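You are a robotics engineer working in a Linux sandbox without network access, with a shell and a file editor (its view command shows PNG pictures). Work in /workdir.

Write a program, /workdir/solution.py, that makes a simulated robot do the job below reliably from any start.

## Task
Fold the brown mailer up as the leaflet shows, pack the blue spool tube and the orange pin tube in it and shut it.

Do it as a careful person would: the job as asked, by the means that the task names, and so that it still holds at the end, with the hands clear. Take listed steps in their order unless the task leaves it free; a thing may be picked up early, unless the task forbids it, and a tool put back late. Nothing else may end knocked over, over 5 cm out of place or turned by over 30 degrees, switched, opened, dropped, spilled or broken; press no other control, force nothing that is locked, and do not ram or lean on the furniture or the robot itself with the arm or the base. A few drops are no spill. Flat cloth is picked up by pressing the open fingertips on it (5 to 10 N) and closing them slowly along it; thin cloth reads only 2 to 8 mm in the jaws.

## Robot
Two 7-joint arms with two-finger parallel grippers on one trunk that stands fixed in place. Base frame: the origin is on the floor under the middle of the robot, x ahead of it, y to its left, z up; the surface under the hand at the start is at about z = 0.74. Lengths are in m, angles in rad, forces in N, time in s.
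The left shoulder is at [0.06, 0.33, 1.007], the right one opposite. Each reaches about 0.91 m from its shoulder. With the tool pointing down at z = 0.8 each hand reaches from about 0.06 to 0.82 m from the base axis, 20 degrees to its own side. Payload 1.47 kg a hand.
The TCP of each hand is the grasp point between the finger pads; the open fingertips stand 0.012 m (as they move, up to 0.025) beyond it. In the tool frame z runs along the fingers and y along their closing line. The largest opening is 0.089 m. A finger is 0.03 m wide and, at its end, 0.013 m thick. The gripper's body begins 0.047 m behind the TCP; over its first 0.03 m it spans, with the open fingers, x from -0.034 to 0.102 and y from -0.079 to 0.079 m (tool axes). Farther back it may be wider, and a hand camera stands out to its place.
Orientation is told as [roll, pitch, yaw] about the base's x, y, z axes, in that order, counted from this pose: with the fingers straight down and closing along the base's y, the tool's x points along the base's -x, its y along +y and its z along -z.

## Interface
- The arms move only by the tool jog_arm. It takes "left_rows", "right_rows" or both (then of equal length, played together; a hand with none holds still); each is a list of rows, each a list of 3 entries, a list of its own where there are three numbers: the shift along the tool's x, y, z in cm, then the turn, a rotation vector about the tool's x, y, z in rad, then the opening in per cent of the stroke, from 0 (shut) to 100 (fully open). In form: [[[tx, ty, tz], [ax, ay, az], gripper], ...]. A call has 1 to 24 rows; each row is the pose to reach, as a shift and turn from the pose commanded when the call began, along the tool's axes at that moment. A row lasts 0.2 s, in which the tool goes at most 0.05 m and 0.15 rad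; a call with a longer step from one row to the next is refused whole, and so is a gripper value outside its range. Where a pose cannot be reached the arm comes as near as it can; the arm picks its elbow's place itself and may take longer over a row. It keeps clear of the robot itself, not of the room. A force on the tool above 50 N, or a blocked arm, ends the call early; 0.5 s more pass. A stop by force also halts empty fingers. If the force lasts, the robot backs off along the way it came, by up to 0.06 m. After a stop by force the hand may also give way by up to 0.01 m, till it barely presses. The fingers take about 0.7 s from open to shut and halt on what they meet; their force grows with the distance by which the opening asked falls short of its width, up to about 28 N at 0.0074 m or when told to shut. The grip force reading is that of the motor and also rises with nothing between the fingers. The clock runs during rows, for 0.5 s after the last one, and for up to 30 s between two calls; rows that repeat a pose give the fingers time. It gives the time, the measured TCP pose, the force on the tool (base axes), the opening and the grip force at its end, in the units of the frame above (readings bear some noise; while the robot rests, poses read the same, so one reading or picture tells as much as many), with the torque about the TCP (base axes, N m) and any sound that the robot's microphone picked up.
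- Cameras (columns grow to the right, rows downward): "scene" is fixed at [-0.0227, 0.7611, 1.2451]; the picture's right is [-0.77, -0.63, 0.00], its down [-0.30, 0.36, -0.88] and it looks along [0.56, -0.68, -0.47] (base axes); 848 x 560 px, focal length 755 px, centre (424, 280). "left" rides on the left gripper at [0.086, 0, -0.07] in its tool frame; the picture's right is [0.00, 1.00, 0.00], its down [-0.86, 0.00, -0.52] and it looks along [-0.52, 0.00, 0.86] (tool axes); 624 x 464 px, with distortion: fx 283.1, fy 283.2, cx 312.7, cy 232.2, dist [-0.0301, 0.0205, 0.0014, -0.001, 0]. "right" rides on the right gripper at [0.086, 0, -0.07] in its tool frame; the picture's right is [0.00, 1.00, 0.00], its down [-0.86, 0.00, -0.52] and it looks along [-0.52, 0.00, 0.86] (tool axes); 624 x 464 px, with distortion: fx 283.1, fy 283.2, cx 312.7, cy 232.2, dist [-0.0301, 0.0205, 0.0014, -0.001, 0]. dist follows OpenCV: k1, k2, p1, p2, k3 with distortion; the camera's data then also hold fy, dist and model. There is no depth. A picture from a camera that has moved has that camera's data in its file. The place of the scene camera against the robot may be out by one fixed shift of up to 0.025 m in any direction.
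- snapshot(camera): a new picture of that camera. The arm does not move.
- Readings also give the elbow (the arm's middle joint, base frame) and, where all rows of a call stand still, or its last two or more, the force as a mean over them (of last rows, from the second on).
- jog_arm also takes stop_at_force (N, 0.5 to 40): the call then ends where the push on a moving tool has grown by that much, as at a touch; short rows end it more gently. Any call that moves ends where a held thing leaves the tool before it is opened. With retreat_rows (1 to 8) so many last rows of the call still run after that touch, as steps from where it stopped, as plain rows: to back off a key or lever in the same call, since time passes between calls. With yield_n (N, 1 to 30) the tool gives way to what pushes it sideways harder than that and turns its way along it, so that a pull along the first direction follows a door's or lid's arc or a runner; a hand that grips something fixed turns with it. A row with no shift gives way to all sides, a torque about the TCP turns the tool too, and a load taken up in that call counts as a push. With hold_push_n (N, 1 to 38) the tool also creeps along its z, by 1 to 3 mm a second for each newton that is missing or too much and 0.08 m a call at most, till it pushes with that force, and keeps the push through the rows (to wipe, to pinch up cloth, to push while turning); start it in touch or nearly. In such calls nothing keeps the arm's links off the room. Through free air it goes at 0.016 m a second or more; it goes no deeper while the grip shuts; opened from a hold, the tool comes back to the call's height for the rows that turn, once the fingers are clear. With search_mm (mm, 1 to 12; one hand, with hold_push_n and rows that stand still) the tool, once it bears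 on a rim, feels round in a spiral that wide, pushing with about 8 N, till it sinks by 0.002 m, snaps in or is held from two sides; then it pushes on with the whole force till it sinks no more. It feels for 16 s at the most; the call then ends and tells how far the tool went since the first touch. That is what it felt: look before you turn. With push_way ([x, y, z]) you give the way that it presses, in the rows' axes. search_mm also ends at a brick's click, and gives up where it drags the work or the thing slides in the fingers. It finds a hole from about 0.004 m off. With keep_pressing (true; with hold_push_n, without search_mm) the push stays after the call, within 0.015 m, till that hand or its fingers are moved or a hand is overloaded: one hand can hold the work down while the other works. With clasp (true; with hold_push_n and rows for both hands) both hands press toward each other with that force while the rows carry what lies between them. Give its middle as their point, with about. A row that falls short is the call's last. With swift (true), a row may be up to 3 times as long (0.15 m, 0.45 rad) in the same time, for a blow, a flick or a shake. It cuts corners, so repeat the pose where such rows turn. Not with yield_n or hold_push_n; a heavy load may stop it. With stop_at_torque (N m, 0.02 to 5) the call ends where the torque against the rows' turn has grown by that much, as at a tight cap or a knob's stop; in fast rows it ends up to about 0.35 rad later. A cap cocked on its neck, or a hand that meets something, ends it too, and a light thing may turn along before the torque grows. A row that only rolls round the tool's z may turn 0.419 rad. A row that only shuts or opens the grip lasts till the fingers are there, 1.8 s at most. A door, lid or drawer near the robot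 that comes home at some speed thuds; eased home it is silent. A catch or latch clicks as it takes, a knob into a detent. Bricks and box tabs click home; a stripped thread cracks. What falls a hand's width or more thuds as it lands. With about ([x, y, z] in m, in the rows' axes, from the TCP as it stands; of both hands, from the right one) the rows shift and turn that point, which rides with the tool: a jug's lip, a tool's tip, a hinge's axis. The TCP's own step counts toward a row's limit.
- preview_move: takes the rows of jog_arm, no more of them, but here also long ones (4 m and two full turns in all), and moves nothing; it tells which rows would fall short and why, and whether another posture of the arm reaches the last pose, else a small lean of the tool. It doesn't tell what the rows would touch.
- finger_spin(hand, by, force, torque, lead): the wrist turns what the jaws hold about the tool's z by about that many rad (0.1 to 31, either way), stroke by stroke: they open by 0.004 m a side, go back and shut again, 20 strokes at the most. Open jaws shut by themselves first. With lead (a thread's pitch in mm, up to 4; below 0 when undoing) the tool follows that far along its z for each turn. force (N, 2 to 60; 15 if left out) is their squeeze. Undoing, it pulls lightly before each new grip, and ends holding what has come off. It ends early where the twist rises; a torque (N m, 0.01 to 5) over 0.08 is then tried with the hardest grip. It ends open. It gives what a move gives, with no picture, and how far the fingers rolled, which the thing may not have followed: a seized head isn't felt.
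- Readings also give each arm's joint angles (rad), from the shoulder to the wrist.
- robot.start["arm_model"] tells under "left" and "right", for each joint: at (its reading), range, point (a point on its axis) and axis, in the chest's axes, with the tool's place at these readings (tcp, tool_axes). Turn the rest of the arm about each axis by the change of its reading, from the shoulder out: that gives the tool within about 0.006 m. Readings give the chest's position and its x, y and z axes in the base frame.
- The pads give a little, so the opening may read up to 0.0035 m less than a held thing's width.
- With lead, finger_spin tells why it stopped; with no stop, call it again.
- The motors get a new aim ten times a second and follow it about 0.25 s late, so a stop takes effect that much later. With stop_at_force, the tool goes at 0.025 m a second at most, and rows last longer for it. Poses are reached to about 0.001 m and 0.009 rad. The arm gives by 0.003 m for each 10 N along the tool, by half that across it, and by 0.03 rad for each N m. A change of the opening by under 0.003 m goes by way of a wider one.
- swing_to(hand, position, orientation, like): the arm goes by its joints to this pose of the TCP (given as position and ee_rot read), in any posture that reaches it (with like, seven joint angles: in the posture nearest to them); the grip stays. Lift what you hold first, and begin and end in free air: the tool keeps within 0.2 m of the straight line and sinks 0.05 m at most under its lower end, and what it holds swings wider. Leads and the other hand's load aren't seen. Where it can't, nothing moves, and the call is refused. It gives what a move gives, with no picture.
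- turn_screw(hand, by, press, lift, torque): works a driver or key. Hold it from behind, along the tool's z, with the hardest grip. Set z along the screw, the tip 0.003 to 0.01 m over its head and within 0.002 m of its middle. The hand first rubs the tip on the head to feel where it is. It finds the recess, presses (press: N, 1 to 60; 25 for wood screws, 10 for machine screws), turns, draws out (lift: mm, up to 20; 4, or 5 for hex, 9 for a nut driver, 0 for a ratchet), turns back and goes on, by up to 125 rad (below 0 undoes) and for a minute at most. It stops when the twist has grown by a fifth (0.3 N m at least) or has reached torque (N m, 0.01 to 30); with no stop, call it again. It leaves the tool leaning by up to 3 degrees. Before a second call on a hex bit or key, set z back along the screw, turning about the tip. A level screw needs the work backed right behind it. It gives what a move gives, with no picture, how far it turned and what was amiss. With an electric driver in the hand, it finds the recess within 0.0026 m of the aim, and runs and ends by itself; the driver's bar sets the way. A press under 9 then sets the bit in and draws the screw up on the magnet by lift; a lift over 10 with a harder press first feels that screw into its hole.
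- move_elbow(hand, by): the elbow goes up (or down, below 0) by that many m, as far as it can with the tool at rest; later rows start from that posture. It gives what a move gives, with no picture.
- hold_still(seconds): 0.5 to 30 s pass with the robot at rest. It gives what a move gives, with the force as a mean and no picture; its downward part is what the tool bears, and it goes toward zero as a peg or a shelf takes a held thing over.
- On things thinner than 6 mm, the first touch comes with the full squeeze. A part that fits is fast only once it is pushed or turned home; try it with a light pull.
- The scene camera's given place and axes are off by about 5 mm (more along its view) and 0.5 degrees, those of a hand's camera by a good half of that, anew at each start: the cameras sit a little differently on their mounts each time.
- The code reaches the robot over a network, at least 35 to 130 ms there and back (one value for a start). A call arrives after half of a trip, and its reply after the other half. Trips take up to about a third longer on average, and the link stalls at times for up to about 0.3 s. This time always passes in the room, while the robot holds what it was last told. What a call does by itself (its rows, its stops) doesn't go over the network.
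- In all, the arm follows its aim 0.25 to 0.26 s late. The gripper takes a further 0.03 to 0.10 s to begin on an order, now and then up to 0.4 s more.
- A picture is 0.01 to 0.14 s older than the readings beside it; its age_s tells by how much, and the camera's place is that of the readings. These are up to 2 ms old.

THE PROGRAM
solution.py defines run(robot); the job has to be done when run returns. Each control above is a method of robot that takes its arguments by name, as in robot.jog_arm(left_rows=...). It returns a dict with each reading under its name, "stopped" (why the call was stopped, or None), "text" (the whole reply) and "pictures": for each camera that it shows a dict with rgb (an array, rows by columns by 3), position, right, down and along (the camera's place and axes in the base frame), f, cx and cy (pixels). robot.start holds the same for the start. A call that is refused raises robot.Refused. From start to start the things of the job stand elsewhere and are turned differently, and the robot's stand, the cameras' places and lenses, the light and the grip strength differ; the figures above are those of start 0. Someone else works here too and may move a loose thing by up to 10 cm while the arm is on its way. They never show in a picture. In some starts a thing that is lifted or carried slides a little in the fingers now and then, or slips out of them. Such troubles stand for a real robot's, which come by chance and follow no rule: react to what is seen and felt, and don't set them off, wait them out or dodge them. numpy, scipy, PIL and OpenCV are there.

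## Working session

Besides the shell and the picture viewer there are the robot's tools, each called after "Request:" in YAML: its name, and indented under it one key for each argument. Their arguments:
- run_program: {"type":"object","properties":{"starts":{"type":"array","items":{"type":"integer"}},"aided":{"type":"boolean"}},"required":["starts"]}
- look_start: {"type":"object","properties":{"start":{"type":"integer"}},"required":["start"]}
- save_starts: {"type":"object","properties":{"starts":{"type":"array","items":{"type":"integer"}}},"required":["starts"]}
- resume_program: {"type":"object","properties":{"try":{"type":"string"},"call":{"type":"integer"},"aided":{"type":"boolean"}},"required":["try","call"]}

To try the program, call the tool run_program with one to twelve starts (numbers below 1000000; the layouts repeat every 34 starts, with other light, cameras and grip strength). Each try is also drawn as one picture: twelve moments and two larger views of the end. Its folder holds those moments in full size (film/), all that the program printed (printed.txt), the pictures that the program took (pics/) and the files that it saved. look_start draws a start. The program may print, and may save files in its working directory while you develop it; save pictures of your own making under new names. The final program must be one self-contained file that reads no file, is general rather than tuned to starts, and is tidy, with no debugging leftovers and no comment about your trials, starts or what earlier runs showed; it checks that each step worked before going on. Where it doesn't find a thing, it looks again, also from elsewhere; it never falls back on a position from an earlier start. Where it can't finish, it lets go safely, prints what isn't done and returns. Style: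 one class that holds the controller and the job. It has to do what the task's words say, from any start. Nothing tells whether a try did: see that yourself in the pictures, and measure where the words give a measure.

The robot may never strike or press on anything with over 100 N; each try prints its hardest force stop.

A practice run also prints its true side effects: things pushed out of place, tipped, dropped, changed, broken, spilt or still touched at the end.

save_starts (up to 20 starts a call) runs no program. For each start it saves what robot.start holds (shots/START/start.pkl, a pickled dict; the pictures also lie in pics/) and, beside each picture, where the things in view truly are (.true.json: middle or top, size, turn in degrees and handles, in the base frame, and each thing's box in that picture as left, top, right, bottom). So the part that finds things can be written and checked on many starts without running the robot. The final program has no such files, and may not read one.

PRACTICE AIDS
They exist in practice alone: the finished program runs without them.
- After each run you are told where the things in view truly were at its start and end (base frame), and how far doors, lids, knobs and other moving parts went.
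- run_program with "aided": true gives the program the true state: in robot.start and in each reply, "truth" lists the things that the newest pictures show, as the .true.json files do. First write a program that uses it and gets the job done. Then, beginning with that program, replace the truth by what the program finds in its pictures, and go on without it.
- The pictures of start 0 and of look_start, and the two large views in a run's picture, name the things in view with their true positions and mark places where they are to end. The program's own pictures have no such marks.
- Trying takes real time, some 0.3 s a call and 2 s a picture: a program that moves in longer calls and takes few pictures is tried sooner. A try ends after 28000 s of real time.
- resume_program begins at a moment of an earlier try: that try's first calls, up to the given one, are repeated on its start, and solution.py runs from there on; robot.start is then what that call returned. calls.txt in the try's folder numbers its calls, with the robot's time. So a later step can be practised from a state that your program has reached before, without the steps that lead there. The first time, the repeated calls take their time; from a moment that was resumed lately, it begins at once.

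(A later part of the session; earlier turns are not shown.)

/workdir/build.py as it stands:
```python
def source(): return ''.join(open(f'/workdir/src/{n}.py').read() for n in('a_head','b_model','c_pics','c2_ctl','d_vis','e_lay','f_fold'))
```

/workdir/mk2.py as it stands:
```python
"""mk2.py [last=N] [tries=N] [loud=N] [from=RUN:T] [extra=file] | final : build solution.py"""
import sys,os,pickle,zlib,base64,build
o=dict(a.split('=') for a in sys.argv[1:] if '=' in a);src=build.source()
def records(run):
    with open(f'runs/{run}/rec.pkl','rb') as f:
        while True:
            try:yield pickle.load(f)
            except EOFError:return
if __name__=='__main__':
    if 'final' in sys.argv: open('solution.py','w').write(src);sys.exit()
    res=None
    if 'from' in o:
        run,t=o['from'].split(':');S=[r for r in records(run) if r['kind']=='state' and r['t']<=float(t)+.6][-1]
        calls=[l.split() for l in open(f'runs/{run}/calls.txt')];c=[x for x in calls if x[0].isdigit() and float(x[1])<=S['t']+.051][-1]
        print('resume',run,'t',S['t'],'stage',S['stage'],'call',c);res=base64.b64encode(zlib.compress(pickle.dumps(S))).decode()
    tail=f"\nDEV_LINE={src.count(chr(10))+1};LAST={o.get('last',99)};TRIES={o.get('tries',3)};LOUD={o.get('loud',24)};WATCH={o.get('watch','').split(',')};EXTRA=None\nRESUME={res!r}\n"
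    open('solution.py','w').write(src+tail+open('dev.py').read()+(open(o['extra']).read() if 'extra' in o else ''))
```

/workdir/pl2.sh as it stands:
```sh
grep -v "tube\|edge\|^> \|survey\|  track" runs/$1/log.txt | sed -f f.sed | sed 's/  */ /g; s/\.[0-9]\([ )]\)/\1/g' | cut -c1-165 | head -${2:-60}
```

```bash
cd /workdir; cat src/a_head.py
```

```text
"""Fold a roll-end mailer from its flat blank, pack two tubes in it and shut it.

Lengths are in mm and angles in degrees. The room frame has X to the robot's right, Y ahead
and Z up from the table top. The mailer frame lies in the middle of the mailer's floor, with
y toward the lid. A hand pose is the vector (tip x, y, z, lean x, lean y, spin, gap): the place
of the finger tips, how the hand leans from upright, the bearing of its camera and its opening.
"""
import re
from types import SimpleNamespace

import cv2
import numpy as np
from scipy.linalg import block_diag
from scipy.optimize import least_squares
from scipy.spatial import ConvexHull
from scipy.spatial.transform import Rotation

HANDS = ("left", "right")
CAMERAS = HANDS + ("scene",)
TO_ROOM = np.array([[0.0, -1, 0], [1, 0, 0], [0, 0, 1]])
TOOL_DOWN = np.diag([-1.0, 1, -1])
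TABLE = np.array([0, 0, 0.74])
UP = np.array([0.0, 0, 1])
OPEN = 88.8
FINGER = 14.2
HALF = 1.5
HOOK = np.array([170, 63])
FREEING_TURN = 58
WING_CORNER = np.array([129, 186])
LID_HINGE = np.array([26, 51.5, 60.6])
MOUNT_SLACK = np.array([[3, 3, 3, 0.3, 0.3, 0.3]] * 2 + [[12, 12, 12, 0.5, 0.5, 0.5]])
CELL = 5
GRID = np.stack(np.meshgrid(np.arange(-850, 850, CELL), np.arange(200, 1050, CELL), [0.0]), -1)[:, :, 0]
TABLE_TINT = (-0.29, -0.19)

TUBE_WIDTH = 26
BLUE = SimpleNamespace(name="blue spool tube", length=110, hand="left", hue=-1, least=(0.85, 0.85))
ORANGE = SimpleNamespace(name="orange pin tube", length=82, hand="right", hue=1, least=(0.52, 0.27))

SHOULDERS = {"left": np.array([0.06, 0.33, 1.007]), "right": np.array([0.06, -0.33, 1.007])}
LINKS = np.array([[0, 0, 0], [0, 0, 0], [0, 0, 0.293], [0.0525, 0, 0], [-0.0775, 0, 0.3425],
                  [0, 0, 0], [-0.076, 0, 0.097]])
FLANGE = 0.1498
JOINT_LOW = np.array([-3.054, -2.024, -3.054, -0.052, -3.054, -1.658, -3.054])
JOINT_HIGH = np.array([3.054, 2.059, 3.054, 3.159, 3.054, 3.106, 3.054])


class Setback(Exception):
    """A step went wrong and may be tried again."""


class Unfinished(Exception):
    """The job cannot go on."""


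def vec(*values):
    return np.array(values, float)


def sin(angle):
    return np.sin(np.radians(angle))


def cos(angle):
    return np.cos(np.radians(angle))


def bearing(v):
    return np.degrees(np.arctan2(v[1], v[0]))


def wrap(angle, period=360):
    return (angle + period / 2) % period - period / 2


def turn_x(angle):
    c, s = cos(angle), sin(angle)
    return np.array([[1, 0, 0], [0, c, -s], [0, s, c]])


def turn_y(angle):
    c, s = cos(angle), sin(angle)
    return np.array([[c, 0, s], [0, 1, 0], [-s, 0, c]])


def turn_z(angle):
    c, s = cos(angle), sin(angle)
    return np.array([[c, -s, 0], [s, c, 0], [0, 0, 1]])


def turn(rotation_vector):
    return Rotation.from_rotvec(rotation_vector, degrees=True).as_matrix()


def to_room(point):
    return TO_ROOM @ (np.asarray(point) - TABLE) * 1000


def corners(xs, ys, zs):
    return np.array([(x, y, z) for x in xs for y in ys for z in zs], float)


# Hand poses

def tip_length(gap):
    """How far the finger tips stand beyond the TCP at this opening."""
    return 55 * np.sqrt(1 - ((gap / 2 - 8.94) / 55) ** 2) - 30.04


def tool_axes(lean, spin):
    return turn((-lean[1], lean[0], 0)) @ turn_z(spin - 180) @ TOOL_DOWN


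def pose(point, lean=(0, 0), spin=0, gap=0, contact=(0, 0, 0)):
    """The pose that brings contact (in tool axes, from between the finger tips) to point."""
    return np.r_[vec(*point) - tool_axes(lean, spin) @ vec(*contact), lean, spin, gap]


def pose_from_axes(tip, axes, gap, near_spin):
    back = -axes[:, 2]
    off = max(np.hypot(back[0], back[1]), 1e-9)
    lean = back[:2] / off * bearing((back[2], off))
    spin = bearing(turn((lean[1], -lean[0], 0)) @ axes[:, 0])
    return np.r_[tip, lean, near_spin + wrap(spin - near_spin), gap]


def touching(point, normal, lean, spin):
    """The pose with the shut finger tips against the plane through point."""
    x, y, z = tool_axes(lean, spin).T @ normal
    depth = FINGER * abs(x) + max(7 * abs(y), 12.7 * abs(y) + 5 * z)
    return pose(vec(*point) + depth * normal, lean, spin)


def tcp(p):
    axes = tool_axes(p[3:5], p[5])
    return p[:3] - axes[:, 2] * tip_length(p[6]), axes


def moved(p, x=0, y=0, z=0):
    return p + vec(x, y, z, 0, 0, 0, 0)


def raised(p, z):
    return moved(p, z=z)


def opened(p, gap):
    return np.r_[p[:6], gap]


def carried(p, origin, yaw):
    """The pose p of a frame that lies at origin and is turned by yaw."""
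    axes = turn_z(yaw)
    return np.r_[np.r_[origin, 0] + axes @ p[:3], axes[:2, :2] @ p[3:5], p[5] + yaw, p[6]]


def mirrored(p):
    return vec(-p[0], p[1], p[2], -p[3], p[4], 180 - p[5], p[6])


def mirrored_in_y(p):
    return vec(p[0], -p[1], p[2], p[3], -p[4], 360 - p[5], p[6])


def hook(hinge, length, angle, depth, bite=0, x=35, lean=27):
    """The narrow side of the fingers under the end of a panel that points at the robot.

    The panel is hinged at y = hinge and stands at angle; the finger tips reach depth past its end.
    """
    axes = turn_x(-angle)
    end = vec(x, hinge, HALF) + axes @ vec(0, bite - length, -HALF)
    way = vec(0, -sin(lean), cos(lean)) if angle < 90 - lean else -axes[:, 1]
    return pose(end - depth * way, (0, -lean), 270, contact=(-FINGER, 0, 0))


def shoulder(hand):
    return to_room(SHOULDERS[hand])[:2]


def reaching_lean(hand, point):
    """Upright where the arm reaches so, else leaning toward its shoulder."""
    way = shoulder(hand) - point[:2]
    distance = np.linalg.norm(way)
    return way / distance * np.clip((distance - 680) / 4.2, 0, 35)


def hand_shapes(p):
    """Convex hulls that cover a hand at pose p, as arrays of corners."""
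    place, axes = tcp(p)
    half, tip = p[6] / 2, tip_length(p[6])
    shapes = [corners((-36, 36), (-54, 54), (-47, -150)), corners((-60, -30), (-24, 24), (-78, -127)),
              corners((36, 106), (-16, 16), (-72, -128))]
    for side in (vec(1, 1, 1), vec(1, -1, 1)):
        shapes.append(corners((-15, 15), (half, half + 13), (tip, tip - 38)) * side)
        shapes.append(np.r_[corners((-15, 15), (half + 2, half + 13), (tip - 14,)),
                            corners((-15, 15), (half + 2, half + 36), (tip - 62,)),
                            corners((-15, 15), (14, 50), (-60,))] * side)
        shapes.append(corners((-8, 8), (50, 88), (-47, -95)) * side)
    return [shape @ axes.T + place for shape in shapes]


def clearance(p, points):
    """How far the points stay from a hand at pose p; below zero where they are inside it."""
    hulls = (ConvexHull(shape).equations for shape in hand_shapes(p))
    return min((points @ planes[:, :3].T + planes[:, 3]).max(1).min() for planes in hulls)


# Arm kinematics, in the robot's own base frame (m, rad)

def forward(hand, joints):
    """The TCP, the tool's axes, and a point on and the direction of each joint's axis."""
    sign = -1 if hand == "left" else 1
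    place, axes, points, hinges = SHOULDERS[hand], np.eye(3), [], []
    for index, (link, angle) in enumerate(zip(LINKS, np.degrees(joints))):
        place = place + axes @ link
        points.append(place)
        hinges.append(axes[:, 1] if index % 2 else axes[:, 2] * sign)
        axes = axes @ (turn_y(angle) if index % 2 else turn_z(sign * angle))
    return place + axes[:, 2] * FLANGE, axes * vec(-1, -1, 1), np.array(points), np.array(hinges)


def posture(hand, p):
    """Joint angles with the elbow upright for a room pose, and by how many mm they miss it."""
    place, axes = tcp(p)
    place, axes = TO_ROOM.T @ place / 1000 + TABLE, TO_ROOM.T @ axes
    sign = 1 if hand == "left" else -1
    way = bearing(TO_ROOM @ (place - SHOULDERS[hand]))
    joints = vec(sign * np.radians(way - 90), 0, 0, 2, 0, 1, sign * np.radians(p[5] - way))
    for _ in range(60):
        tip, tool, points, hinges = forward(hand, joints)
        error = np.r_[place - tip, 0.3 * Rotation.from_matrix(axes @ tool.T).as_rotvec()]
        jacobian = np.r_[np.cross(hinges, tip - points).T, 0.3 * hinges.T]
        inverse = jacobian.T @ np.linalg.inv(jacobian @ jacobian.T + 1e-5 * np.eye(6))
        step = inverse @ error - 0.3 * joints[2] * (np.eye(7) - inverse @ jacobian)[:, 2]
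        joints = np.clip(joints + step / max(1, abs(step).max() / 0.3), JOINT_LOW, JOINT_HIGH)
        if abs(step).max() < 2e-4:
            break
    return joints, 1000 * np.linalg.norm(error)

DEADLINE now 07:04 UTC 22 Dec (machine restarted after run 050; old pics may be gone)
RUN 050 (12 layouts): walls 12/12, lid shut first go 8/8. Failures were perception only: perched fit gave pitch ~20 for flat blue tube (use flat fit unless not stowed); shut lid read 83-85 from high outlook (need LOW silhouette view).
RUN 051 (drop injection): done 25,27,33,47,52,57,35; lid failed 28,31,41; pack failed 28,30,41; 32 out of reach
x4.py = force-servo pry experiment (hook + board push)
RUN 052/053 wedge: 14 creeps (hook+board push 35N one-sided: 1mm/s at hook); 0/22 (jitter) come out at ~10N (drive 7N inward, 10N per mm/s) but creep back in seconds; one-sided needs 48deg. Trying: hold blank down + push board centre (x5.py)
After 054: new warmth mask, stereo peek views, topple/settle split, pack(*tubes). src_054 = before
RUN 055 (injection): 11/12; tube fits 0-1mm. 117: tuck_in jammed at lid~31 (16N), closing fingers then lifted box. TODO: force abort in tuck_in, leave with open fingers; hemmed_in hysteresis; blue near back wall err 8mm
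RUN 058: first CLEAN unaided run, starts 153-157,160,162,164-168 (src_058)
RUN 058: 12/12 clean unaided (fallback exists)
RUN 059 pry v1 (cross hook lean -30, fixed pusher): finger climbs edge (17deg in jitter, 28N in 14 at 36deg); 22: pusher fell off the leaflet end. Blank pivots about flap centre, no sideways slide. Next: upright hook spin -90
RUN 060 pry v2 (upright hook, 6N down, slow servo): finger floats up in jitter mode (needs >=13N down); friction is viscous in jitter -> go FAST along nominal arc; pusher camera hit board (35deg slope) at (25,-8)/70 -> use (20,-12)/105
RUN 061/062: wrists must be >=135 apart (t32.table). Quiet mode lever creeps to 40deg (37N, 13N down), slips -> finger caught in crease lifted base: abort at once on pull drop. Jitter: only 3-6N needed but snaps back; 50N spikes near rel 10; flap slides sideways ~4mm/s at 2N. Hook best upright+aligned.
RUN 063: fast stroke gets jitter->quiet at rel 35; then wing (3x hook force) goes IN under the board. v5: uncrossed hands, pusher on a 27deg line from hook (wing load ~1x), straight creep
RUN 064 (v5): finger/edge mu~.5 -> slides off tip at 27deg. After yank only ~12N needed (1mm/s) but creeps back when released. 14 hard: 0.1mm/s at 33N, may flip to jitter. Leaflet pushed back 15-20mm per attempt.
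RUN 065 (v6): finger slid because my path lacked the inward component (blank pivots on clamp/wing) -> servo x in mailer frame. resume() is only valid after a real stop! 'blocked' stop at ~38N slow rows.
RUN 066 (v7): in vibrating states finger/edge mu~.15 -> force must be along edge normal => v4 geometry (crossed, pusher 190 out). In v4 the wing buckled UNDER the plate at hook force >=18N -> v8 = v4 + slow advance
```

```bash
cd /workdir; cat x5.py; ls runs | grep -E "^05[2-4]"; for r in $(ls runs | grep -E "^054"); do echo "## $r"; sh pl2.sh $r 28; done
```

```text
def EXTRA(s):
    s.move(*(opened(s.pose_of(h), 0) for h in (s.worker, s.helper)))
    s.wait(10)
    s.survey()
    def leaf(tag=""):
        s.view("scene"); L = s.robot.T.get("leaflet"); t = s.true_state()
        if not L: log("no leaflet"); return 237
        c = to_room(L["centre"]); a = L["yaw"] + 90
        foot = c[:2] + turn_z(a)[:2, :2] @ (0, -96.5); rel = turn_z(-t[2])[:2, :2] @ (foot - t[:2]); y = rel[1] - rel[0] * np.tan(np.radians(a - t[2]))
        log(f"  {tag} t{s.robot.t:.0f} L", f0(np.r_[c[:2], a]), "B", f0(t[:3]), "foot %.1f" % y, "rel", a - t[2], "old" * (s.robot.t - s.robot.seen["leaflet"] > .1),
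            *(f"{h[0]}F{f0(s.force(h))} {f0(s.in_mailer(s.measured(h))[:3])}" for h in (s.worker, s.helper)))
        return y
    s.side = "left"
    for N, P, spot_y, T in ((16, 16, -75, 45), (26, 26, -20, 45), (36, 36, -20, 100)):
        s.look(*HANDS)
        leaf(f"start N{N}")
        hold = touching((5, spot_y, 3), UP, (12, 0), 0)
        spot = s.in_room(pose((0, 185, 26)))
        way = shoulder(s.worker) - spot[:2]; lean = way / np.linalg.norm(way) * max(20, np.linalg.norm(reaching_lean(s.worker, spot)) + 6)
        push = pose(spot[:3], lean, 70)
        s.swing(s.worker, moved(push, 0, -10, 90)); s.reach(assist=moved(hold, 40, 0, 100))
        s.jog({s.worker: [push], s.helper: [s.in_room(raised(hold, 10))]}, hold=1)
        t0 = last = s.robot.t; stops = 0; anchor = s.measured(s.helper)[:3]; line = s.measured(s.worker)[:3]; y = 0
        u = turn_z(s.state[2])[:, 1]; v = np.cross(UP, u)
        while s.robot.t < t0 + T:
            a, b = s.measured(s.helper)[:3], s.measured(s.worker)[:3]
            Fh, Fp = s.force(s.helper), s.force(s.worker)
            dh = np.r_[np.clip(0.6 * (anchor - a)[:2], -5, 5), np.clip(0.5 * (Fh[2] - N), -8, 4)]
            step = np.clip(0.7 * (min(P, max(3, 1.1 * Fh[2])) + Fp @ u), -4, 10)
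            dp = step * u + np.clip(0.5 * (26 - b[2]), -2, 2) * UP + np.clip(0.5 * (line - b) @ v, -2, 2) * v
            try: s.jog({s.helper: [moved(s.aimed[s.helper], *dh)], s.worker: [moved(s.aimed[s.worker], *dp)]}, speed=4, hold=2 if abs(step) > 2 or abs(dh[2]) > 2 else 8)
            except Setback as e: stops += 1
            if s.robot.t > last + 6:
                last = s.robot.t; y = leaf(f"stops {stops}")
                if y > 275: break
            if (b - line) @ u > 120: break
        s.resume(); s.jog({h: [s.aimed[h]] for h in HANDS}, hold=1)
        s.jog({s.helper: [raised(s.aimed[s.helper], 20), moved(s.aimed[s.helper], 50, 0, 130)], s.worker: [moved(s.aimed[s.worker], 0, -30, 30), moved(s.aimed[s.worker], -30, -40, 120)]})
        if leaf("end") > 270: break
052_start0
052_start14
052_start22
053_start0
053_start14
053_start22
054_start0
054_start14
054_start22
## 054_start0
no leaflet
 stops 0 t58 L (-32 770 -5) B (-103 470 -6) foot 208 rel 1 lF(1 1 -0) (0 207 26) rF(10 -5 31) (3 -72 6)
 62 ? lF(1 -0 1) g0 rF(-0 -0 1) g0 row 3 (right hand): 50 N 
 stops 1 t65 L (-26 780 -7) B (-103 481 -7) foot 209 rel 0 lF(-3 -8 6) (2 235 28) rF(1 6 9) (4 -71 6)
 stops 1 t72 L (-23 788 -8) B (-101 482 -9) foot 217 rel 1 lF(-3 -10 11) (1 244 29) rF(1 9 1) (6 -70 6)
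 74 ? lF(1 -1 1) g0 rF(-0 1 0) g0 row 4 (right hand): 50 N 
 75 ? lF(0 -2 1) g0 rF(-0 0 1) g0 row 4 (right hand): 50 N 
 77 ? lF(-1 -1 2) g0 rF(0 1 1) g0 row 5 (right hand): 50 N 
 79 ? lF(0 -0 0) g0 rF(1 -0 2) g0 row 5 (right hand): 50 N 
 stops 5 t79 L (-28 789 -7) B (-101 487 -9) foot 212 rel 2 lF(0 -0 0) (-1 243 30) rF(1 -0 2) (4 -68 7)
 81 ? lF(-0 -0 1) g0 rF(-1 0 0) g0 row 5 (right hand): 50 N 
 83 ? lF(-0 0 0) g0 rF(1 -0 4) g0 row 2 (right hand): 50 N 
 stops 7 t86 L (-31 808 -7) B (-102 507 -9) foot 211 rel 2 lF(0 -2 1) (-0 259 26) rF(1 -1 4) (5 -75 4)
 stops 7 t93 L (-25 837 -9) B (-100 539 -9) foot 209 rel 0 lF(-0 -2 2) (0 291 27) rF(6 -1 15) (5 -75 4)
 end t100 L (-20 855 -11) B (-103 560 -11) foot 208 rel 0 lF(-1 -0 0) (-25 268 146) rF(0 -0 -1) (55 -70 125)
 start N26 t108 L (-20 855 -11) B (-103 560 -11) foot 208 rel 0 old lF(0 0 -1) (-149 -110 140) rF(-1 -0 1) (180 -87 140)
 REFUSED swing_to ? it found no way there; nothing moved
 129 ? lF(1 0 0) g0 rF(-1 -0 0) g0 row 5 (right hand): 50 N 
 stops 1 t131 L (-9 862 -12) B (-100 568 -12) foot 210 rel 0 lF(0 -0 0) (-0 195 26) rF(-0 -0 14) (4 -16 6)
 134 ? lF(0 -0 0) g0 rF(-0 0 0) g0 row 2 (right hand): 50 N 
 stops 2 t138 L (-8 869 -10) B (-87 572 -10) foot 209 rel 0 lF(-2 -3 3) (0 228 28) rF(0 0 3) (7 -22 6)
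 141 ? lF(0 -1 -0) g0 rF(0 1 1) g0 row 5 (right hand): 50 N 
 144 ? lF(1 -1 0) g0 rF(0 -0 1) g0 row 5 (right hand): 50 N 
 stops 4 t146 L (-27 886 -5) B (-81 583 -5) foot 210 rel 0 lF(0 0 0) (2 236 26) rF(3 -2 21) (4 -15 6)
 148 ? lF(0 -0 1) g0 rF(-1 -0 3) g0 row 5 (right hand): 50 N 
 148 ? lF(-1 0 -0) g0 rF(-0 -0 1) g0 row 2 (right hand): 50 N 
 stops 6 t152 L (-49 903 0) B (-76 598 0) foot 208 rel 0 lF(-0 1 -0) (1 251 28) rF(3 -2 20) (3 -16 6)
 153 ? lF(0 -2 2) g0 rF(-1 0 2) g0 row 3 (right hand): 50 N 
## 054_start14
no leaflet
 stops 0 t52 L (72 827 3) B (27 493 2) foot 234 rel 1 lF(-0 -1 -0) (-1 217 26) rF(1 -3 15) (5 -75 6)
 stops 0 t60 L (75 834 2) B (28 500 2) foot 235 rel 0 lF(0 -14 3) (2 243 26) rF(2 8 14) (7 -73 6)
 stops 0 t67 L (75 835 2) B (28 501 2) foot 235 rel 0 lF(3 -15 3) (2 244 26) rF(1 8 17) (5 -76 6)
 stops 0 t74 L (74 837 2) B (27 504 2) foot 234 rel 0 lF(3 -15 3) (-0 246 26) rF(-1 7 15) (5 -76 6)
 stops 0 t81 L (73 838 2) B (27 505 2) foot 234 rel 0 lF(2 -16 3) (-1 248 26) rF(-1 6 18) (6 -76 6)
 stops 0 t89 L (73 839 2) B (27 507 2) foot 233 rel 0 lF(0 -15 4) (-1 249 26) rF(-1 8 16) (6 -75 6)
 end t94 L (72 831 2) B (29 498 3) foot 234 rel -1 lF(-0 -0 0) (-37 217 147) rF(0 -0 -0) (58 -84 124)
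 start N26 t102 L (72 831 2) B (29 498 3) foot 234 rel -1 old lF(0 -1 -1) (-167 -3 140) rF(-0 -0 -0) (163 -8 140)
 stops 0 t118 L (73 831 2) B (29 499 3) foot 233 rel -1 lF(0 0 0) (0 206 27) rF(5 -7 24) (5 -19 5)
 stops 0 t125 L (76 835 1) B (28 504 3) foot 233 rel -2 lF(-2 -13 4) (2 240 26) rF(1 4 22) (4 -15 6)
 stops 0 t131 L (77 839 1) B (29 508 2) foot 233 rel -1 lF(3 -23 6) (4 244 26) rF(-1 13 25) (5 -18 6)
 stops 0 t139 L (74 843 1) B (28 511 3) foot 234 rel -2 lF(3 -25 8) (0 248 26) rF(-1 14 25) (5 -20 5)
 stops 0 t146 L (73 845 1) B (28 513 3) foot 234 rel -2 lF(3 -25 7) (-1 251 26) rF(-1 14 25) (5 -21 6)
 stops 0 t153 L (73 847 0) B (28 515 3) foot 235 rel -3 lF(2 -25 6) (-1 253 26) rF(-1 14 27) (5 -21 6)
 end t161 L (74 843 0) B (30 511 3) foot 235 rel -3 lF(1 -1 1) (-39 226 144) rF(-0 0 0) (56 -34 114)
 start N36 t169 L (74 843 0) B (30 511 3) foot 235 rel -3 old lF(1 0 -0) (-166 -11 140) rF(-0 0 -1) (164 -14 140)
 stops 0 t185 L (76 844 0) B (28 513 3) foot 234 rel -3 lF(-1 -0 0) (0 209 26) rF(5 -7 32) (4 -17 5)
 stops 0 t192 L (79 846 -1) B (29 516 2) foot 234 rel -3 lF(-3 -22 6) (3 239 25) rF(-0 9 30) (4 -14 6)
 193 ? lF(-2 0 0) g0 rF(-0 -1 2) g0 row 4 (right hand): 50 N 
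 195 ? lF(-2 -7 4) g0 rF(-1 3 0) g0 row 5 (right hand): 50 N 
 stops 2 t198 L (86 851 -1) B (31 543 2) foot 212 rel -3 lF(-3 -14 4) (3 246 26) rF(1 6 23) (4 -12 6)
 204 ? lF(-1 -2 2) g0 rF(-1 -0 5) g0 row 4 (right hand): the arm was blocked
 stops 3 t204 L (89 858 -2) B (30 551 1) foot 212 rel -3 lF(-1 -2 2) (5 252 25) rF(-1 -0 5) (3 -12 8)
 stops 3 t211 L (91 864 -2) B (30 557 1) foot 212 rel -3 lF(1 -29 9) (7 260 27) rF(-1 16 31) (4 -11 7)
 216 ? lF(-1 -2 1) g0 rF(0 -2 5) g0 row 9 (right hand): the arm was blocked
 stops 4 t218 L (91 870 -3) B (30 562 1) foot 214 rel -4 lF(2 -2 4) (5 265 28) rF(1 -3 15) (4 -17 7)
 219 ? lF(2 -3 4) g0 rF(2 -2 18) g0 left hand out of reach, approached as far as the arm can: row 1 (row 1: the arm is stretched; short by 0.004 m and 0 rad)
## 054_start22
 start N16 t36 L (-45 782 -11) B (-165 483 -25) foot 226 rel 14 old lF(0 0 -0) (-172 3 140) rF(0 -0 -1) (158 -9 140)
 REFUSED swing_to ? it found no way there; nothing moved
 47 ? lF(-1 -0 -0) g0 rF(0 -0 -0) g0 right hand out of reach, approached as far as the arm can: row 22 (row 22: joint 1, 7 at its end (1 is at the shoulder); short b
Traceback (most recent call last):
 File "solution.py", line 628, in swing
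 self.reading = self.robot.swing_to(
 ~~~~~~~~~~~~~~~~~~~^
 File "solution.py", line 1684, in call
 try: r = getattr(s.r, name)(**kw)
 ~~~~~~~~~~~~~~~~~~^^^^^^
Refused: it found no way there; nothing moved

During handling of the above exception, another exception occurred:

Traceback (most recent call last):
 File "solution.py", line 1761, in run
 EXTRA(job) if EXTRA else job.run()
 ~~~~~^^^^^
 File "solution.py", line 1786, in EXTRA
```

```bash
cd /workdir; sed -n 1,150p src/f_fold.py; sed -n 1,50p src/b_model.py
```

```text
    # The front and back walls

    def on_floor(self, angle):
        """The shut fingers on the floor, when that is turned up by angle about the back wall's crease."""
        point = vec(-15, 51.5, HALF) + turn_x(-angle) @ vec(0, -33, HALF)
        return touching(point, turn_x(-angle) @ UP, (0, 0.45 * angle), 90)

    def crease_back(self):
        """Hold the back wall down, lift the floor by its overhanging end, then press the floor flat again."""
        def lift(angle, bite=0):
            return hook(51.5, 161.4, angle, np.interp(angle, (15, 50), (14, 28)), bite)

        if self.holder:
            self.holder = None
            self.back_off(self.worker)
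        if not self.at_home(2):
            self.lay_out()
        hold = touching((15, 88, 3), UP, (0, 22), 90)
        self.reach(assist=moved(lift(0), 30, -12, 120))
        self.reach(raised(hold, 90))
        self.move([raised(hold, 40), raised(hold, 8)], [moved(lift(0), 0, -12, 50), moved(lift(0), 0, -12)], hold=1)
        self.move(raised(hold, -6), speed=6, hold=3)
        self.bear_down(self.worker, 18)
        self.move(assist=lift(0, 3), speed=6, hold=1)
        self.move(assist=[lift(angle, 3) for angle in (5, 10, 15, 20, 30, 40, 50, 62, 75, 88, 100)], speed=20, hold=1)
        self.wait(4.5)
        self.move(assist=[lift(angle) for angle in (85, 70, 55, 42)] + [moved(lift(42), y=-35)])
        self.move([raised(hold, 15), moved(self.on_floor(48), 0, 6, 6)], moved(lift(42), y=-55))
        self.move([self.on_floor(angle) for angle in (48, 36, 24, 12, 0)], speed=8)
        self.move(raised(self.on_floor(0), -7), pose((70, -115, 140), (0, -20), 270), speed=12, hold=1)
        self.holder = self.worker

    def fold_front(self):
        """Hook the front wall from under the table's edge and bend it well over, so that it springs back upright."""
        def lift(angle, depth=14, bite=0):
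            over = max(0, angle - 90)
            return hook(-51.5, 58.4, angle, depth, bite, 38 + 0.15 * over, 27 + 0.22 * over)

        if not self.holder:
            self.reach(raised(self.on_floor(0), 130))
            self.move(raised(self.on_floor(0), 10), speed=20, hold=1)
            self.move(raised(self.on_floor(0), -5), speed=6, hold=3)
            self.holder = self.worker
        self.bear_down(self.worker, 14)
        start = max(0, self.fold("front") - 4)
        self.reach(assist=moved(lift(start), 30, -15, 110))
        self.move(assist=[moved(lift(start), 0, -15, 50), moved(lift(start), 0, -12)], hold=1)
        self.move(assist=lift(start, bite=5), speed=6, hold=1)
        self.move(assist=[lift(a, bite=6 - a / 10) for a in (10, 20, 30, 45, 60) if a > start]
                  + [lift(a, 12) for a in (75, 90, 105, 120, 135, 144)], speed=12, hold=2)
        self.wait(8)
        self.move(assist=[lift(120), lift(95), lift(78), moved(lift(78), 0, -10, 10), moved(lift(78), 80, -10, 65)])

    def fold_back(self):
        """Hold a side panel down and push the back wall, with the lid on it, up and well over."""
        def push(angle, radius, depth=0, x=15, lean=8):
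            return mirrored_in_y(hook(-51.5, radius, angle, depth, 0, x, lean))

        def lift(angle, depth=56):
            return push(angle, 210.5, depth, -35 + 0.7 * (angle - 44), -4 + 0.23 * max(0, angle - 62))

        start = self.fold("back") + 2
        hold = touching((170, -5, 3), UP, (15, 0), 0)
        behind = moved(lift(start, 52), y=14)
        above = raised(behind, 78) - vec(0, 0, 0, 0, 8, 0, 0)
        if self.holder:
            self.holder = None
            self.move([raised(self.pose_of(self.worker), 110), pose((-35, 120, 185), (0, -10), 90), above])
        else:
            self.reach(moved(above, -150))
            self.move(above)
        self.reach(assist=pose((170, -15, 110), (15, 0), 0))
        self.move(behind, raised(hold, 8), hold=1)
        self.move(assist=raised(hold, -6), speed=6, hold=3)
        self.bear_down(self.helper, 15)
        self.move([lift(a) for a in (start, 52, 62, 74, 80, 90, 100, 114) if a >= start], speed=25, hold=1)
        self.move([push(117, 120), push(120, 70)], speed=15, hold=1)
        self.move([push(a, 70) for a in (128, 136, 146, 156)], speed=8, hold=2)
        self.wait(8)
        away = moved(push(92, 150), 0, 30, 10)
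        self.move([push(140, 70), push(125, 70), push(112, 80), push(108, 150), push(92, 150), away])
        self.move([moved(away, -90, 0, 30), pose((-215, 60, 170), (0, 0), 90)], raised(hold, 110))
        for side in HANDS:
            self.state[self.panel(f"{side} back ear") + 2] = -13

    def raise_walls(self):
        self.move(*(opened(self.pose_of(hand), 0) for hand in HANDS))
        self.crease("back", self.crease_back, 46, 25, "right")
        self.crease("front", self.fold_front, 82, 74, "right")
        self.crease("back", self.fold_back, 90, 85, *HANDS)

    def pinching(self):
        return 1 < self.gap(self.helper) < 7

    def hold_front(self):
        """Pinch the front wall with the helping hand and bear down on it; higher up once the box is full."""
        x, z, lean = (30, 36, 5) if min(self.fold(f"{side} outer") for side in HANDS) > 70 else (45, 16, 12)

        def grip(gap=0, y=0):
            return pose((x, y - 51.5, z), (lean, 0), 0, gap)

        def step():
            wide = grip(36, -np.clip(45 * cos(self.fold("front")), -5, 9))
            self.reach(assist=moved(wide, 70, -10, 125 - z))
            self.move(assist=[moved(wide, 15, 0, 90 - z), moved(wide, 13, 0, 75 - z), wide], speed=25, hold=1)
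            self.move(assist=[grip(20, -1), grip()], speed=5, hold=3)
            if not self.pinching():
                raise Setback("the fingers missed the wall")
            self.move(assist=raised(grip(), -4), speed=6, hold=2)
            self.holder = self.helper

        self.achieve("the front wall cannot be gripped", lambda: self.holder, step,
                     lambda: self.look(self.worker, guesses=({"front": 90}, {})))

    def release_front(self):
        loose = opened(raised(self.pose_of(self.helper), 4), 24)
        self.move(assist=[opened(loose, 0), loose], hold=2)
        over = moved(loose, 0.2 * (78 - loose[2]), 0, 78 - loose[2])
        self.move(assist=[over, pose((130, -70, 115), (5, 0), 0, 24), pose((200, -50, 140), (5, 0), 0)], speed=30)
        self.holder = None

    def slide_to(self, place):
        """Slide the mailer by its held front wall, unless it stands about there."""
        if (abs(self.state[:3] - place) < (25, 15, 6)).all():
            return
        aside, grip = self.pose_of(self.worker), self.pose_of(self.helper)
        self.move(assist=raised(grip, 6))
        self.state[:3] = place
        self.move(aside, raised(grip, 6), speed=12, turn_rate=2.5)
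        self.move(assist=grip, speed=6, hold=1)
        self.look(self.worker)

    # The ears

    def back_ear(self, angle, height, radius, wall=85):
        """A point on the outer face of the back ear, and the normal there."""
        axes = turn_x(wall) @ turn_y(angle)
        return vec(-85, 51.5, HALF) + axes @ vec(-radius, height, -HALF), -axes[:, 2]

    def crease_back_ear(self):
        """Break the back ear's crease from behind, low down, so that the wall does not go with it."""
        def push(angle):
            def at(*values):
                return np.interp(angle, (0, 30, 55, 90, 125), values)

            lean, spin = (at(-36, -42, -36, -40, -44), at(24, 4, -8, -17, -17)), at(186, 212, 205, 180, 180)
            if angle > 40:
                return touching(*self.back_ear(angle, at(0, 0, 16, 23, 26), at(0, 0, 42, 37, 37), at(0, 0, 90, 86, 86)),
                                lean, spin)

# The mailer: panels of card, each hinged to its parent along its own x axis

def both_halves(*half):
    return list(half) + [(-x, y) for x, y in half[::-1]]


def mailer_panels():
    """name: (parent, middle of the hinge on the parent, bearing of the hinge, outline)."""
    ear = [(3.3, 0), (3.3, 46), (6, 47.9), (40.5, 47.9), (54.6, 23), (56.4, 0)]
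    wing = [(1.5, 0), (3, 8.5), (13.5, 25), (32, 41.7), (45, 49.8), (75.5, 49.8), (93, 0)]
    panels = {
        "floor": (None, (0, 0), 0, both_halves((88.3, -51.5), (88.3, 51.5))),
        "front": ("floor", (0, -51.5), 180, both_halves((85, 0), (85, 58.4), (11, 58.4), (8, 52), (3, 48.4))),
        "back": ("floor", (0, 51.5), 0, both_halves((85, 0), (85, 59.1))),
        "lid": ("back", (0, 59.1), 0, both_halves((77, 0), (77, 99.4))),
        "flap": ("lid", (0, 99.4), 0, both_halves((71.8, 0), (71.6, 33), (66, 45.3), (55, 52.6))),
    }
    for side, k in (("left", -1), ("right", 1)):
        for name, parent, x, outline in (("front ear", "front", -85 * k, ear),
                                         ("back ear", "back", 85 * k, ear), ("wing", "lid", 77 * k, wing)):
            sign = -np.sign(x)
            panels[f"{side} {name}"] = (parent, (x, 0), 90 * sign, [(a * sign, b) for a, b in outline])
        panels[f"{side} outer"] = ("floor", (88.3 * k, 0), -90 * k, both_halves((52.8, 0), (52.8, 59)))
        panels[f"{side} top"] = (f"{side} outer", (0, 59), 0, both_halves((48.6, 0), (48.6, 6.7)))
        panels[f"{side} inner"] = (f"{side} top", (0, 6.7), 0, both_halves((48.4, 0), (45.6, 57.6), (10, 57.6), (7, 60.2)))
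    return panels


def mailer_model():
    """The panels as masks, with points along their edges and over their faces."""
    panels = mailer_panels()
    names = list(panels)
    masks = np.zeros((len(names), 400, 400), np.uint8)
    carries = np.eye(len(names), dtype=bool)
    edges, faces = [], []
    for index, (parent, _, _, outline) in enumerate(panels.values()):
        outline = np.array(outline, np.float32)
        if cv2.contourArea(outline, True) < 0:
            outline = outline[::-1]
        cv2.fillPoly(masks[index], [np.round((outline + (100, 80)) * 32).astype(np.int32)], 1, shift=4)
        if parent:
            carries[index] |= carries[names.index(parent)]
        for a, b in zip(outline, np.roll(outline, -1, 0)):
            length = np.linalg.norm(b - a)
            count = round(length / 6)
            edges += [(index, *(a + (b - a) * (i + 0.5) / count), *((b - a) / length)) for i in range(count)]
        faces += [(index, x, y) for x in range(-77, 78, 22) for y in range(-35, 100, 22)
                  if cv2.pointPolygonTest(outline, (x, y), True) > 4]
    edges, faces = np.array(edges), np.array(faces)
```

```bash
cd /workdir; cat t32.py; cat t34.py; sh pl2.sh 063_start22 40
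```

```text
import sys,build,glob
exec(build.source())
from mk2 import records
np.set_printoptions(precision=0,suppress=True,linewidth=200)
def segd(a,b,c,d):
    u=np.linspace(0,1,30)[:,None];return 1000*np.linalg.norm((a+(b-a)*u)[:,None]-(c+(d-c)*u)[None],axis=2).min()
def chain(h,q):
    tip,tool,P,_=forward(h,q); return [P[3],P[4],P[6],tip-0.15*tool[:,2],tip-0.05*tool[:,2]]
def table(ql,qr):
    A,B=chain('left',ql),chain('right',qr)
    return np.array([[segd(A[i],A[i+1],B[k],B[k+1]) for k in range(4)] for i in range(4)])
if __name__=='__main__':
  for run in sys.argv[1:]:
    best=None
    for r in records(run):
        if r['kind']!='call' or 'left_joint angles' not in r['r']: continue
        T=table(r['r']['left_joint angles'],r['r']['right_joint angles'])
        if 'meet the other' in r['r']['text']: print(run,'MEET',r['r']['t'],T.ravel())
        elif best is None or T[:3,:3].min()<best[:3,:3].min(): best=T
    print(run,'best ok',best.ravel())
import build,geo
exec(build.source())
from t32 import table
n=vec(0,cos(35),-sin(35))
# cases: blank state, foot angle, foot y in mailer at x=0, sign
def rel_case(B,rel,foot,sign): return B,rel,foot,sign
cases=[((-92,465,-3),0,213,-1),((60,450,32),35,272,-1),((-112,490,-10),-3,213,-1),((40,460,27),35,272,-1),((36,497,3),0,237,1),((-50,490,-17),20,255,1),((-250,442,-34),35,272,1)]
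for hl in (0,):
 for lx,ly in ((-32,-18),(-36,-15),(-40,-18)):
    for spin in (90,135,150,165):
        out=[]
        for B,rel,foot,sign in cases:
            # work in the frame with the hook on the right
            K=np.tan(np.radians(18));t=(foot+165*np.tan(np.radians(rel))-64)/(1+K*np.tan(np.radians(rel)));P=vec(165-K*t,64+t)
            p0=pose((0,-8,24),(lx,ly),spin)
            b=[((s)@n).max() for s in hand_shapes(p0)]; board=max(b[3],b[6])-max(b[:3]+[b[5],b[8]])
            p=carried(p0,P,rel); f=touching((165,52,0),UP,(0,-2),90); f[1]=64
            hh=geo.hh((*tcp(f),0),(*tcp(p),0))[0]
            if sign<0: p,f=mirrored(p),mirrored(f)
            p,f=carried(p,B[:2],B[2]),carried(f,B[:2],B[2])
            hk,ps=('right','left') if sign>0 else ('left','right')
            qf,ef=posture(hk,f);qp,ep=posture(ps,p)
            A=table(*((qp,qf) if sign>0 else (qf,qp)))[:3,:3].min()
            out.append('%d/%d/e%d,%d/%.1f,%.1f'%(hh,A,ef,ep,qf[6],qp[3]))
        print(lx,ly,spin,'b%d'%board,*out)
PRY 8 9 (1, np.float64(211.3410934695824)) sunk 47
 96 pry:1043 lF(-0 -1 4) g0 rF(-1 -1 0) g0 row 9 (left hand): 50 N 
 t96 a4 d8 B (-280 486 -41) L (-63 779 -7) foot 266 rel 34 lF(0 -1 4) (161 10 4) rF(-0 -1 0) (168 373 24)
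 SETBACK row 9 (left hand): the force on the tool passed i
 t108 after B (-276 485 -39) L (-64 779 -7) foot 261 rel 32 lF(-0 -0 1) (171 -9 150) rF(0 0 1) (218 371 148)
PRY 4 9 (1, np.float64(247.879461937437)) sunk 31
 t123 a1 d4 B (-284 462 -38) L (-70 772 -2) foot 273 rel 36 lF(3 6 12) (151 8 4) rF(1 -5 2) (157 381 25)
 t133 after B (-275 465 -36) L (-70 780 -1) foot 271 rel 35 lF(0 0 -0) (157 -20 144) rF(0 -0 -0) (209 370 150)
PRY 12 9 (1, np.float64(260.6588568267473)) sunk 25
 t148 a41 d12 B (-289 461 -37) L (-85 781 0) foot 280 rel 37 lF(-0 21 16) (175 63 1) rF(3 -15 5) (147 387 26)
 t159 a52 d7 B (-335 473 -47) L (-93 779 3) foot 306 rel 50 lF(2 7 16) (190 61 2) rF(0 1 0) (125 445 23)
 t169 after B (-347 498 -48) L (-94 790 -1) foot 293 rel 47 lF(-0 -0 -1) (227 45 141) rF(0 0 -1) (185 452 150)
PRY 8 16 (1, np.float64(267.6356447192237)) sunk 21
 t191 a12 d8 B (-222 512 -16) L (-97 814 -7) foot 221 rel 9 lF(6 3 24) (102 -108 3) rF(-1 -3 4) (199 245 26)
 t202 after B (-188 519 -8) L (-95 815 -8) foot 210 rel 0 lF(0 -1 -1) (56 -151 142) rF(-1 0 0) (240 188 150)
PRY 4 16 (1, np.float64(263.1256783778101)) sunk 50
 221 pry:1043 lF(-1 0 3) g0 rF(-0 -1 1) g0 row 16 (left hand): 50 N 
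 t221 a3 d4 B (-333 506 -38) L (-118 812 -4) foot 270 rel 34 lF(-1 -0 3) (153 9 5) rF(0 -1 1) (163 375 25)
 SETBACK row 16 (left hand): the force on the tool passed 
 t230 after B (-319 503 -37) L (-110 811 -3) foot 268 rel 34 lF(-0 1 0) (151 -8 148) rF(0 0 -0) (197 374 149)
PRY 8 9 (1, np.float64(259.3756750509385)) sunk 27
 t246 a4 d8 B (-332 483 -39) L (-118 804 1) foot 288 rel 40 lF(4 9 18) (161 28 4) rF(0 -6 4) (133 396 27)
 t256 after B (-313 480 -37) L (-110 807 2) foot 287 rel 39 lF(0 1 1) (155 -1 140) rF(0 -0 -0) (177 391 148)
== end t=256 real=404
```

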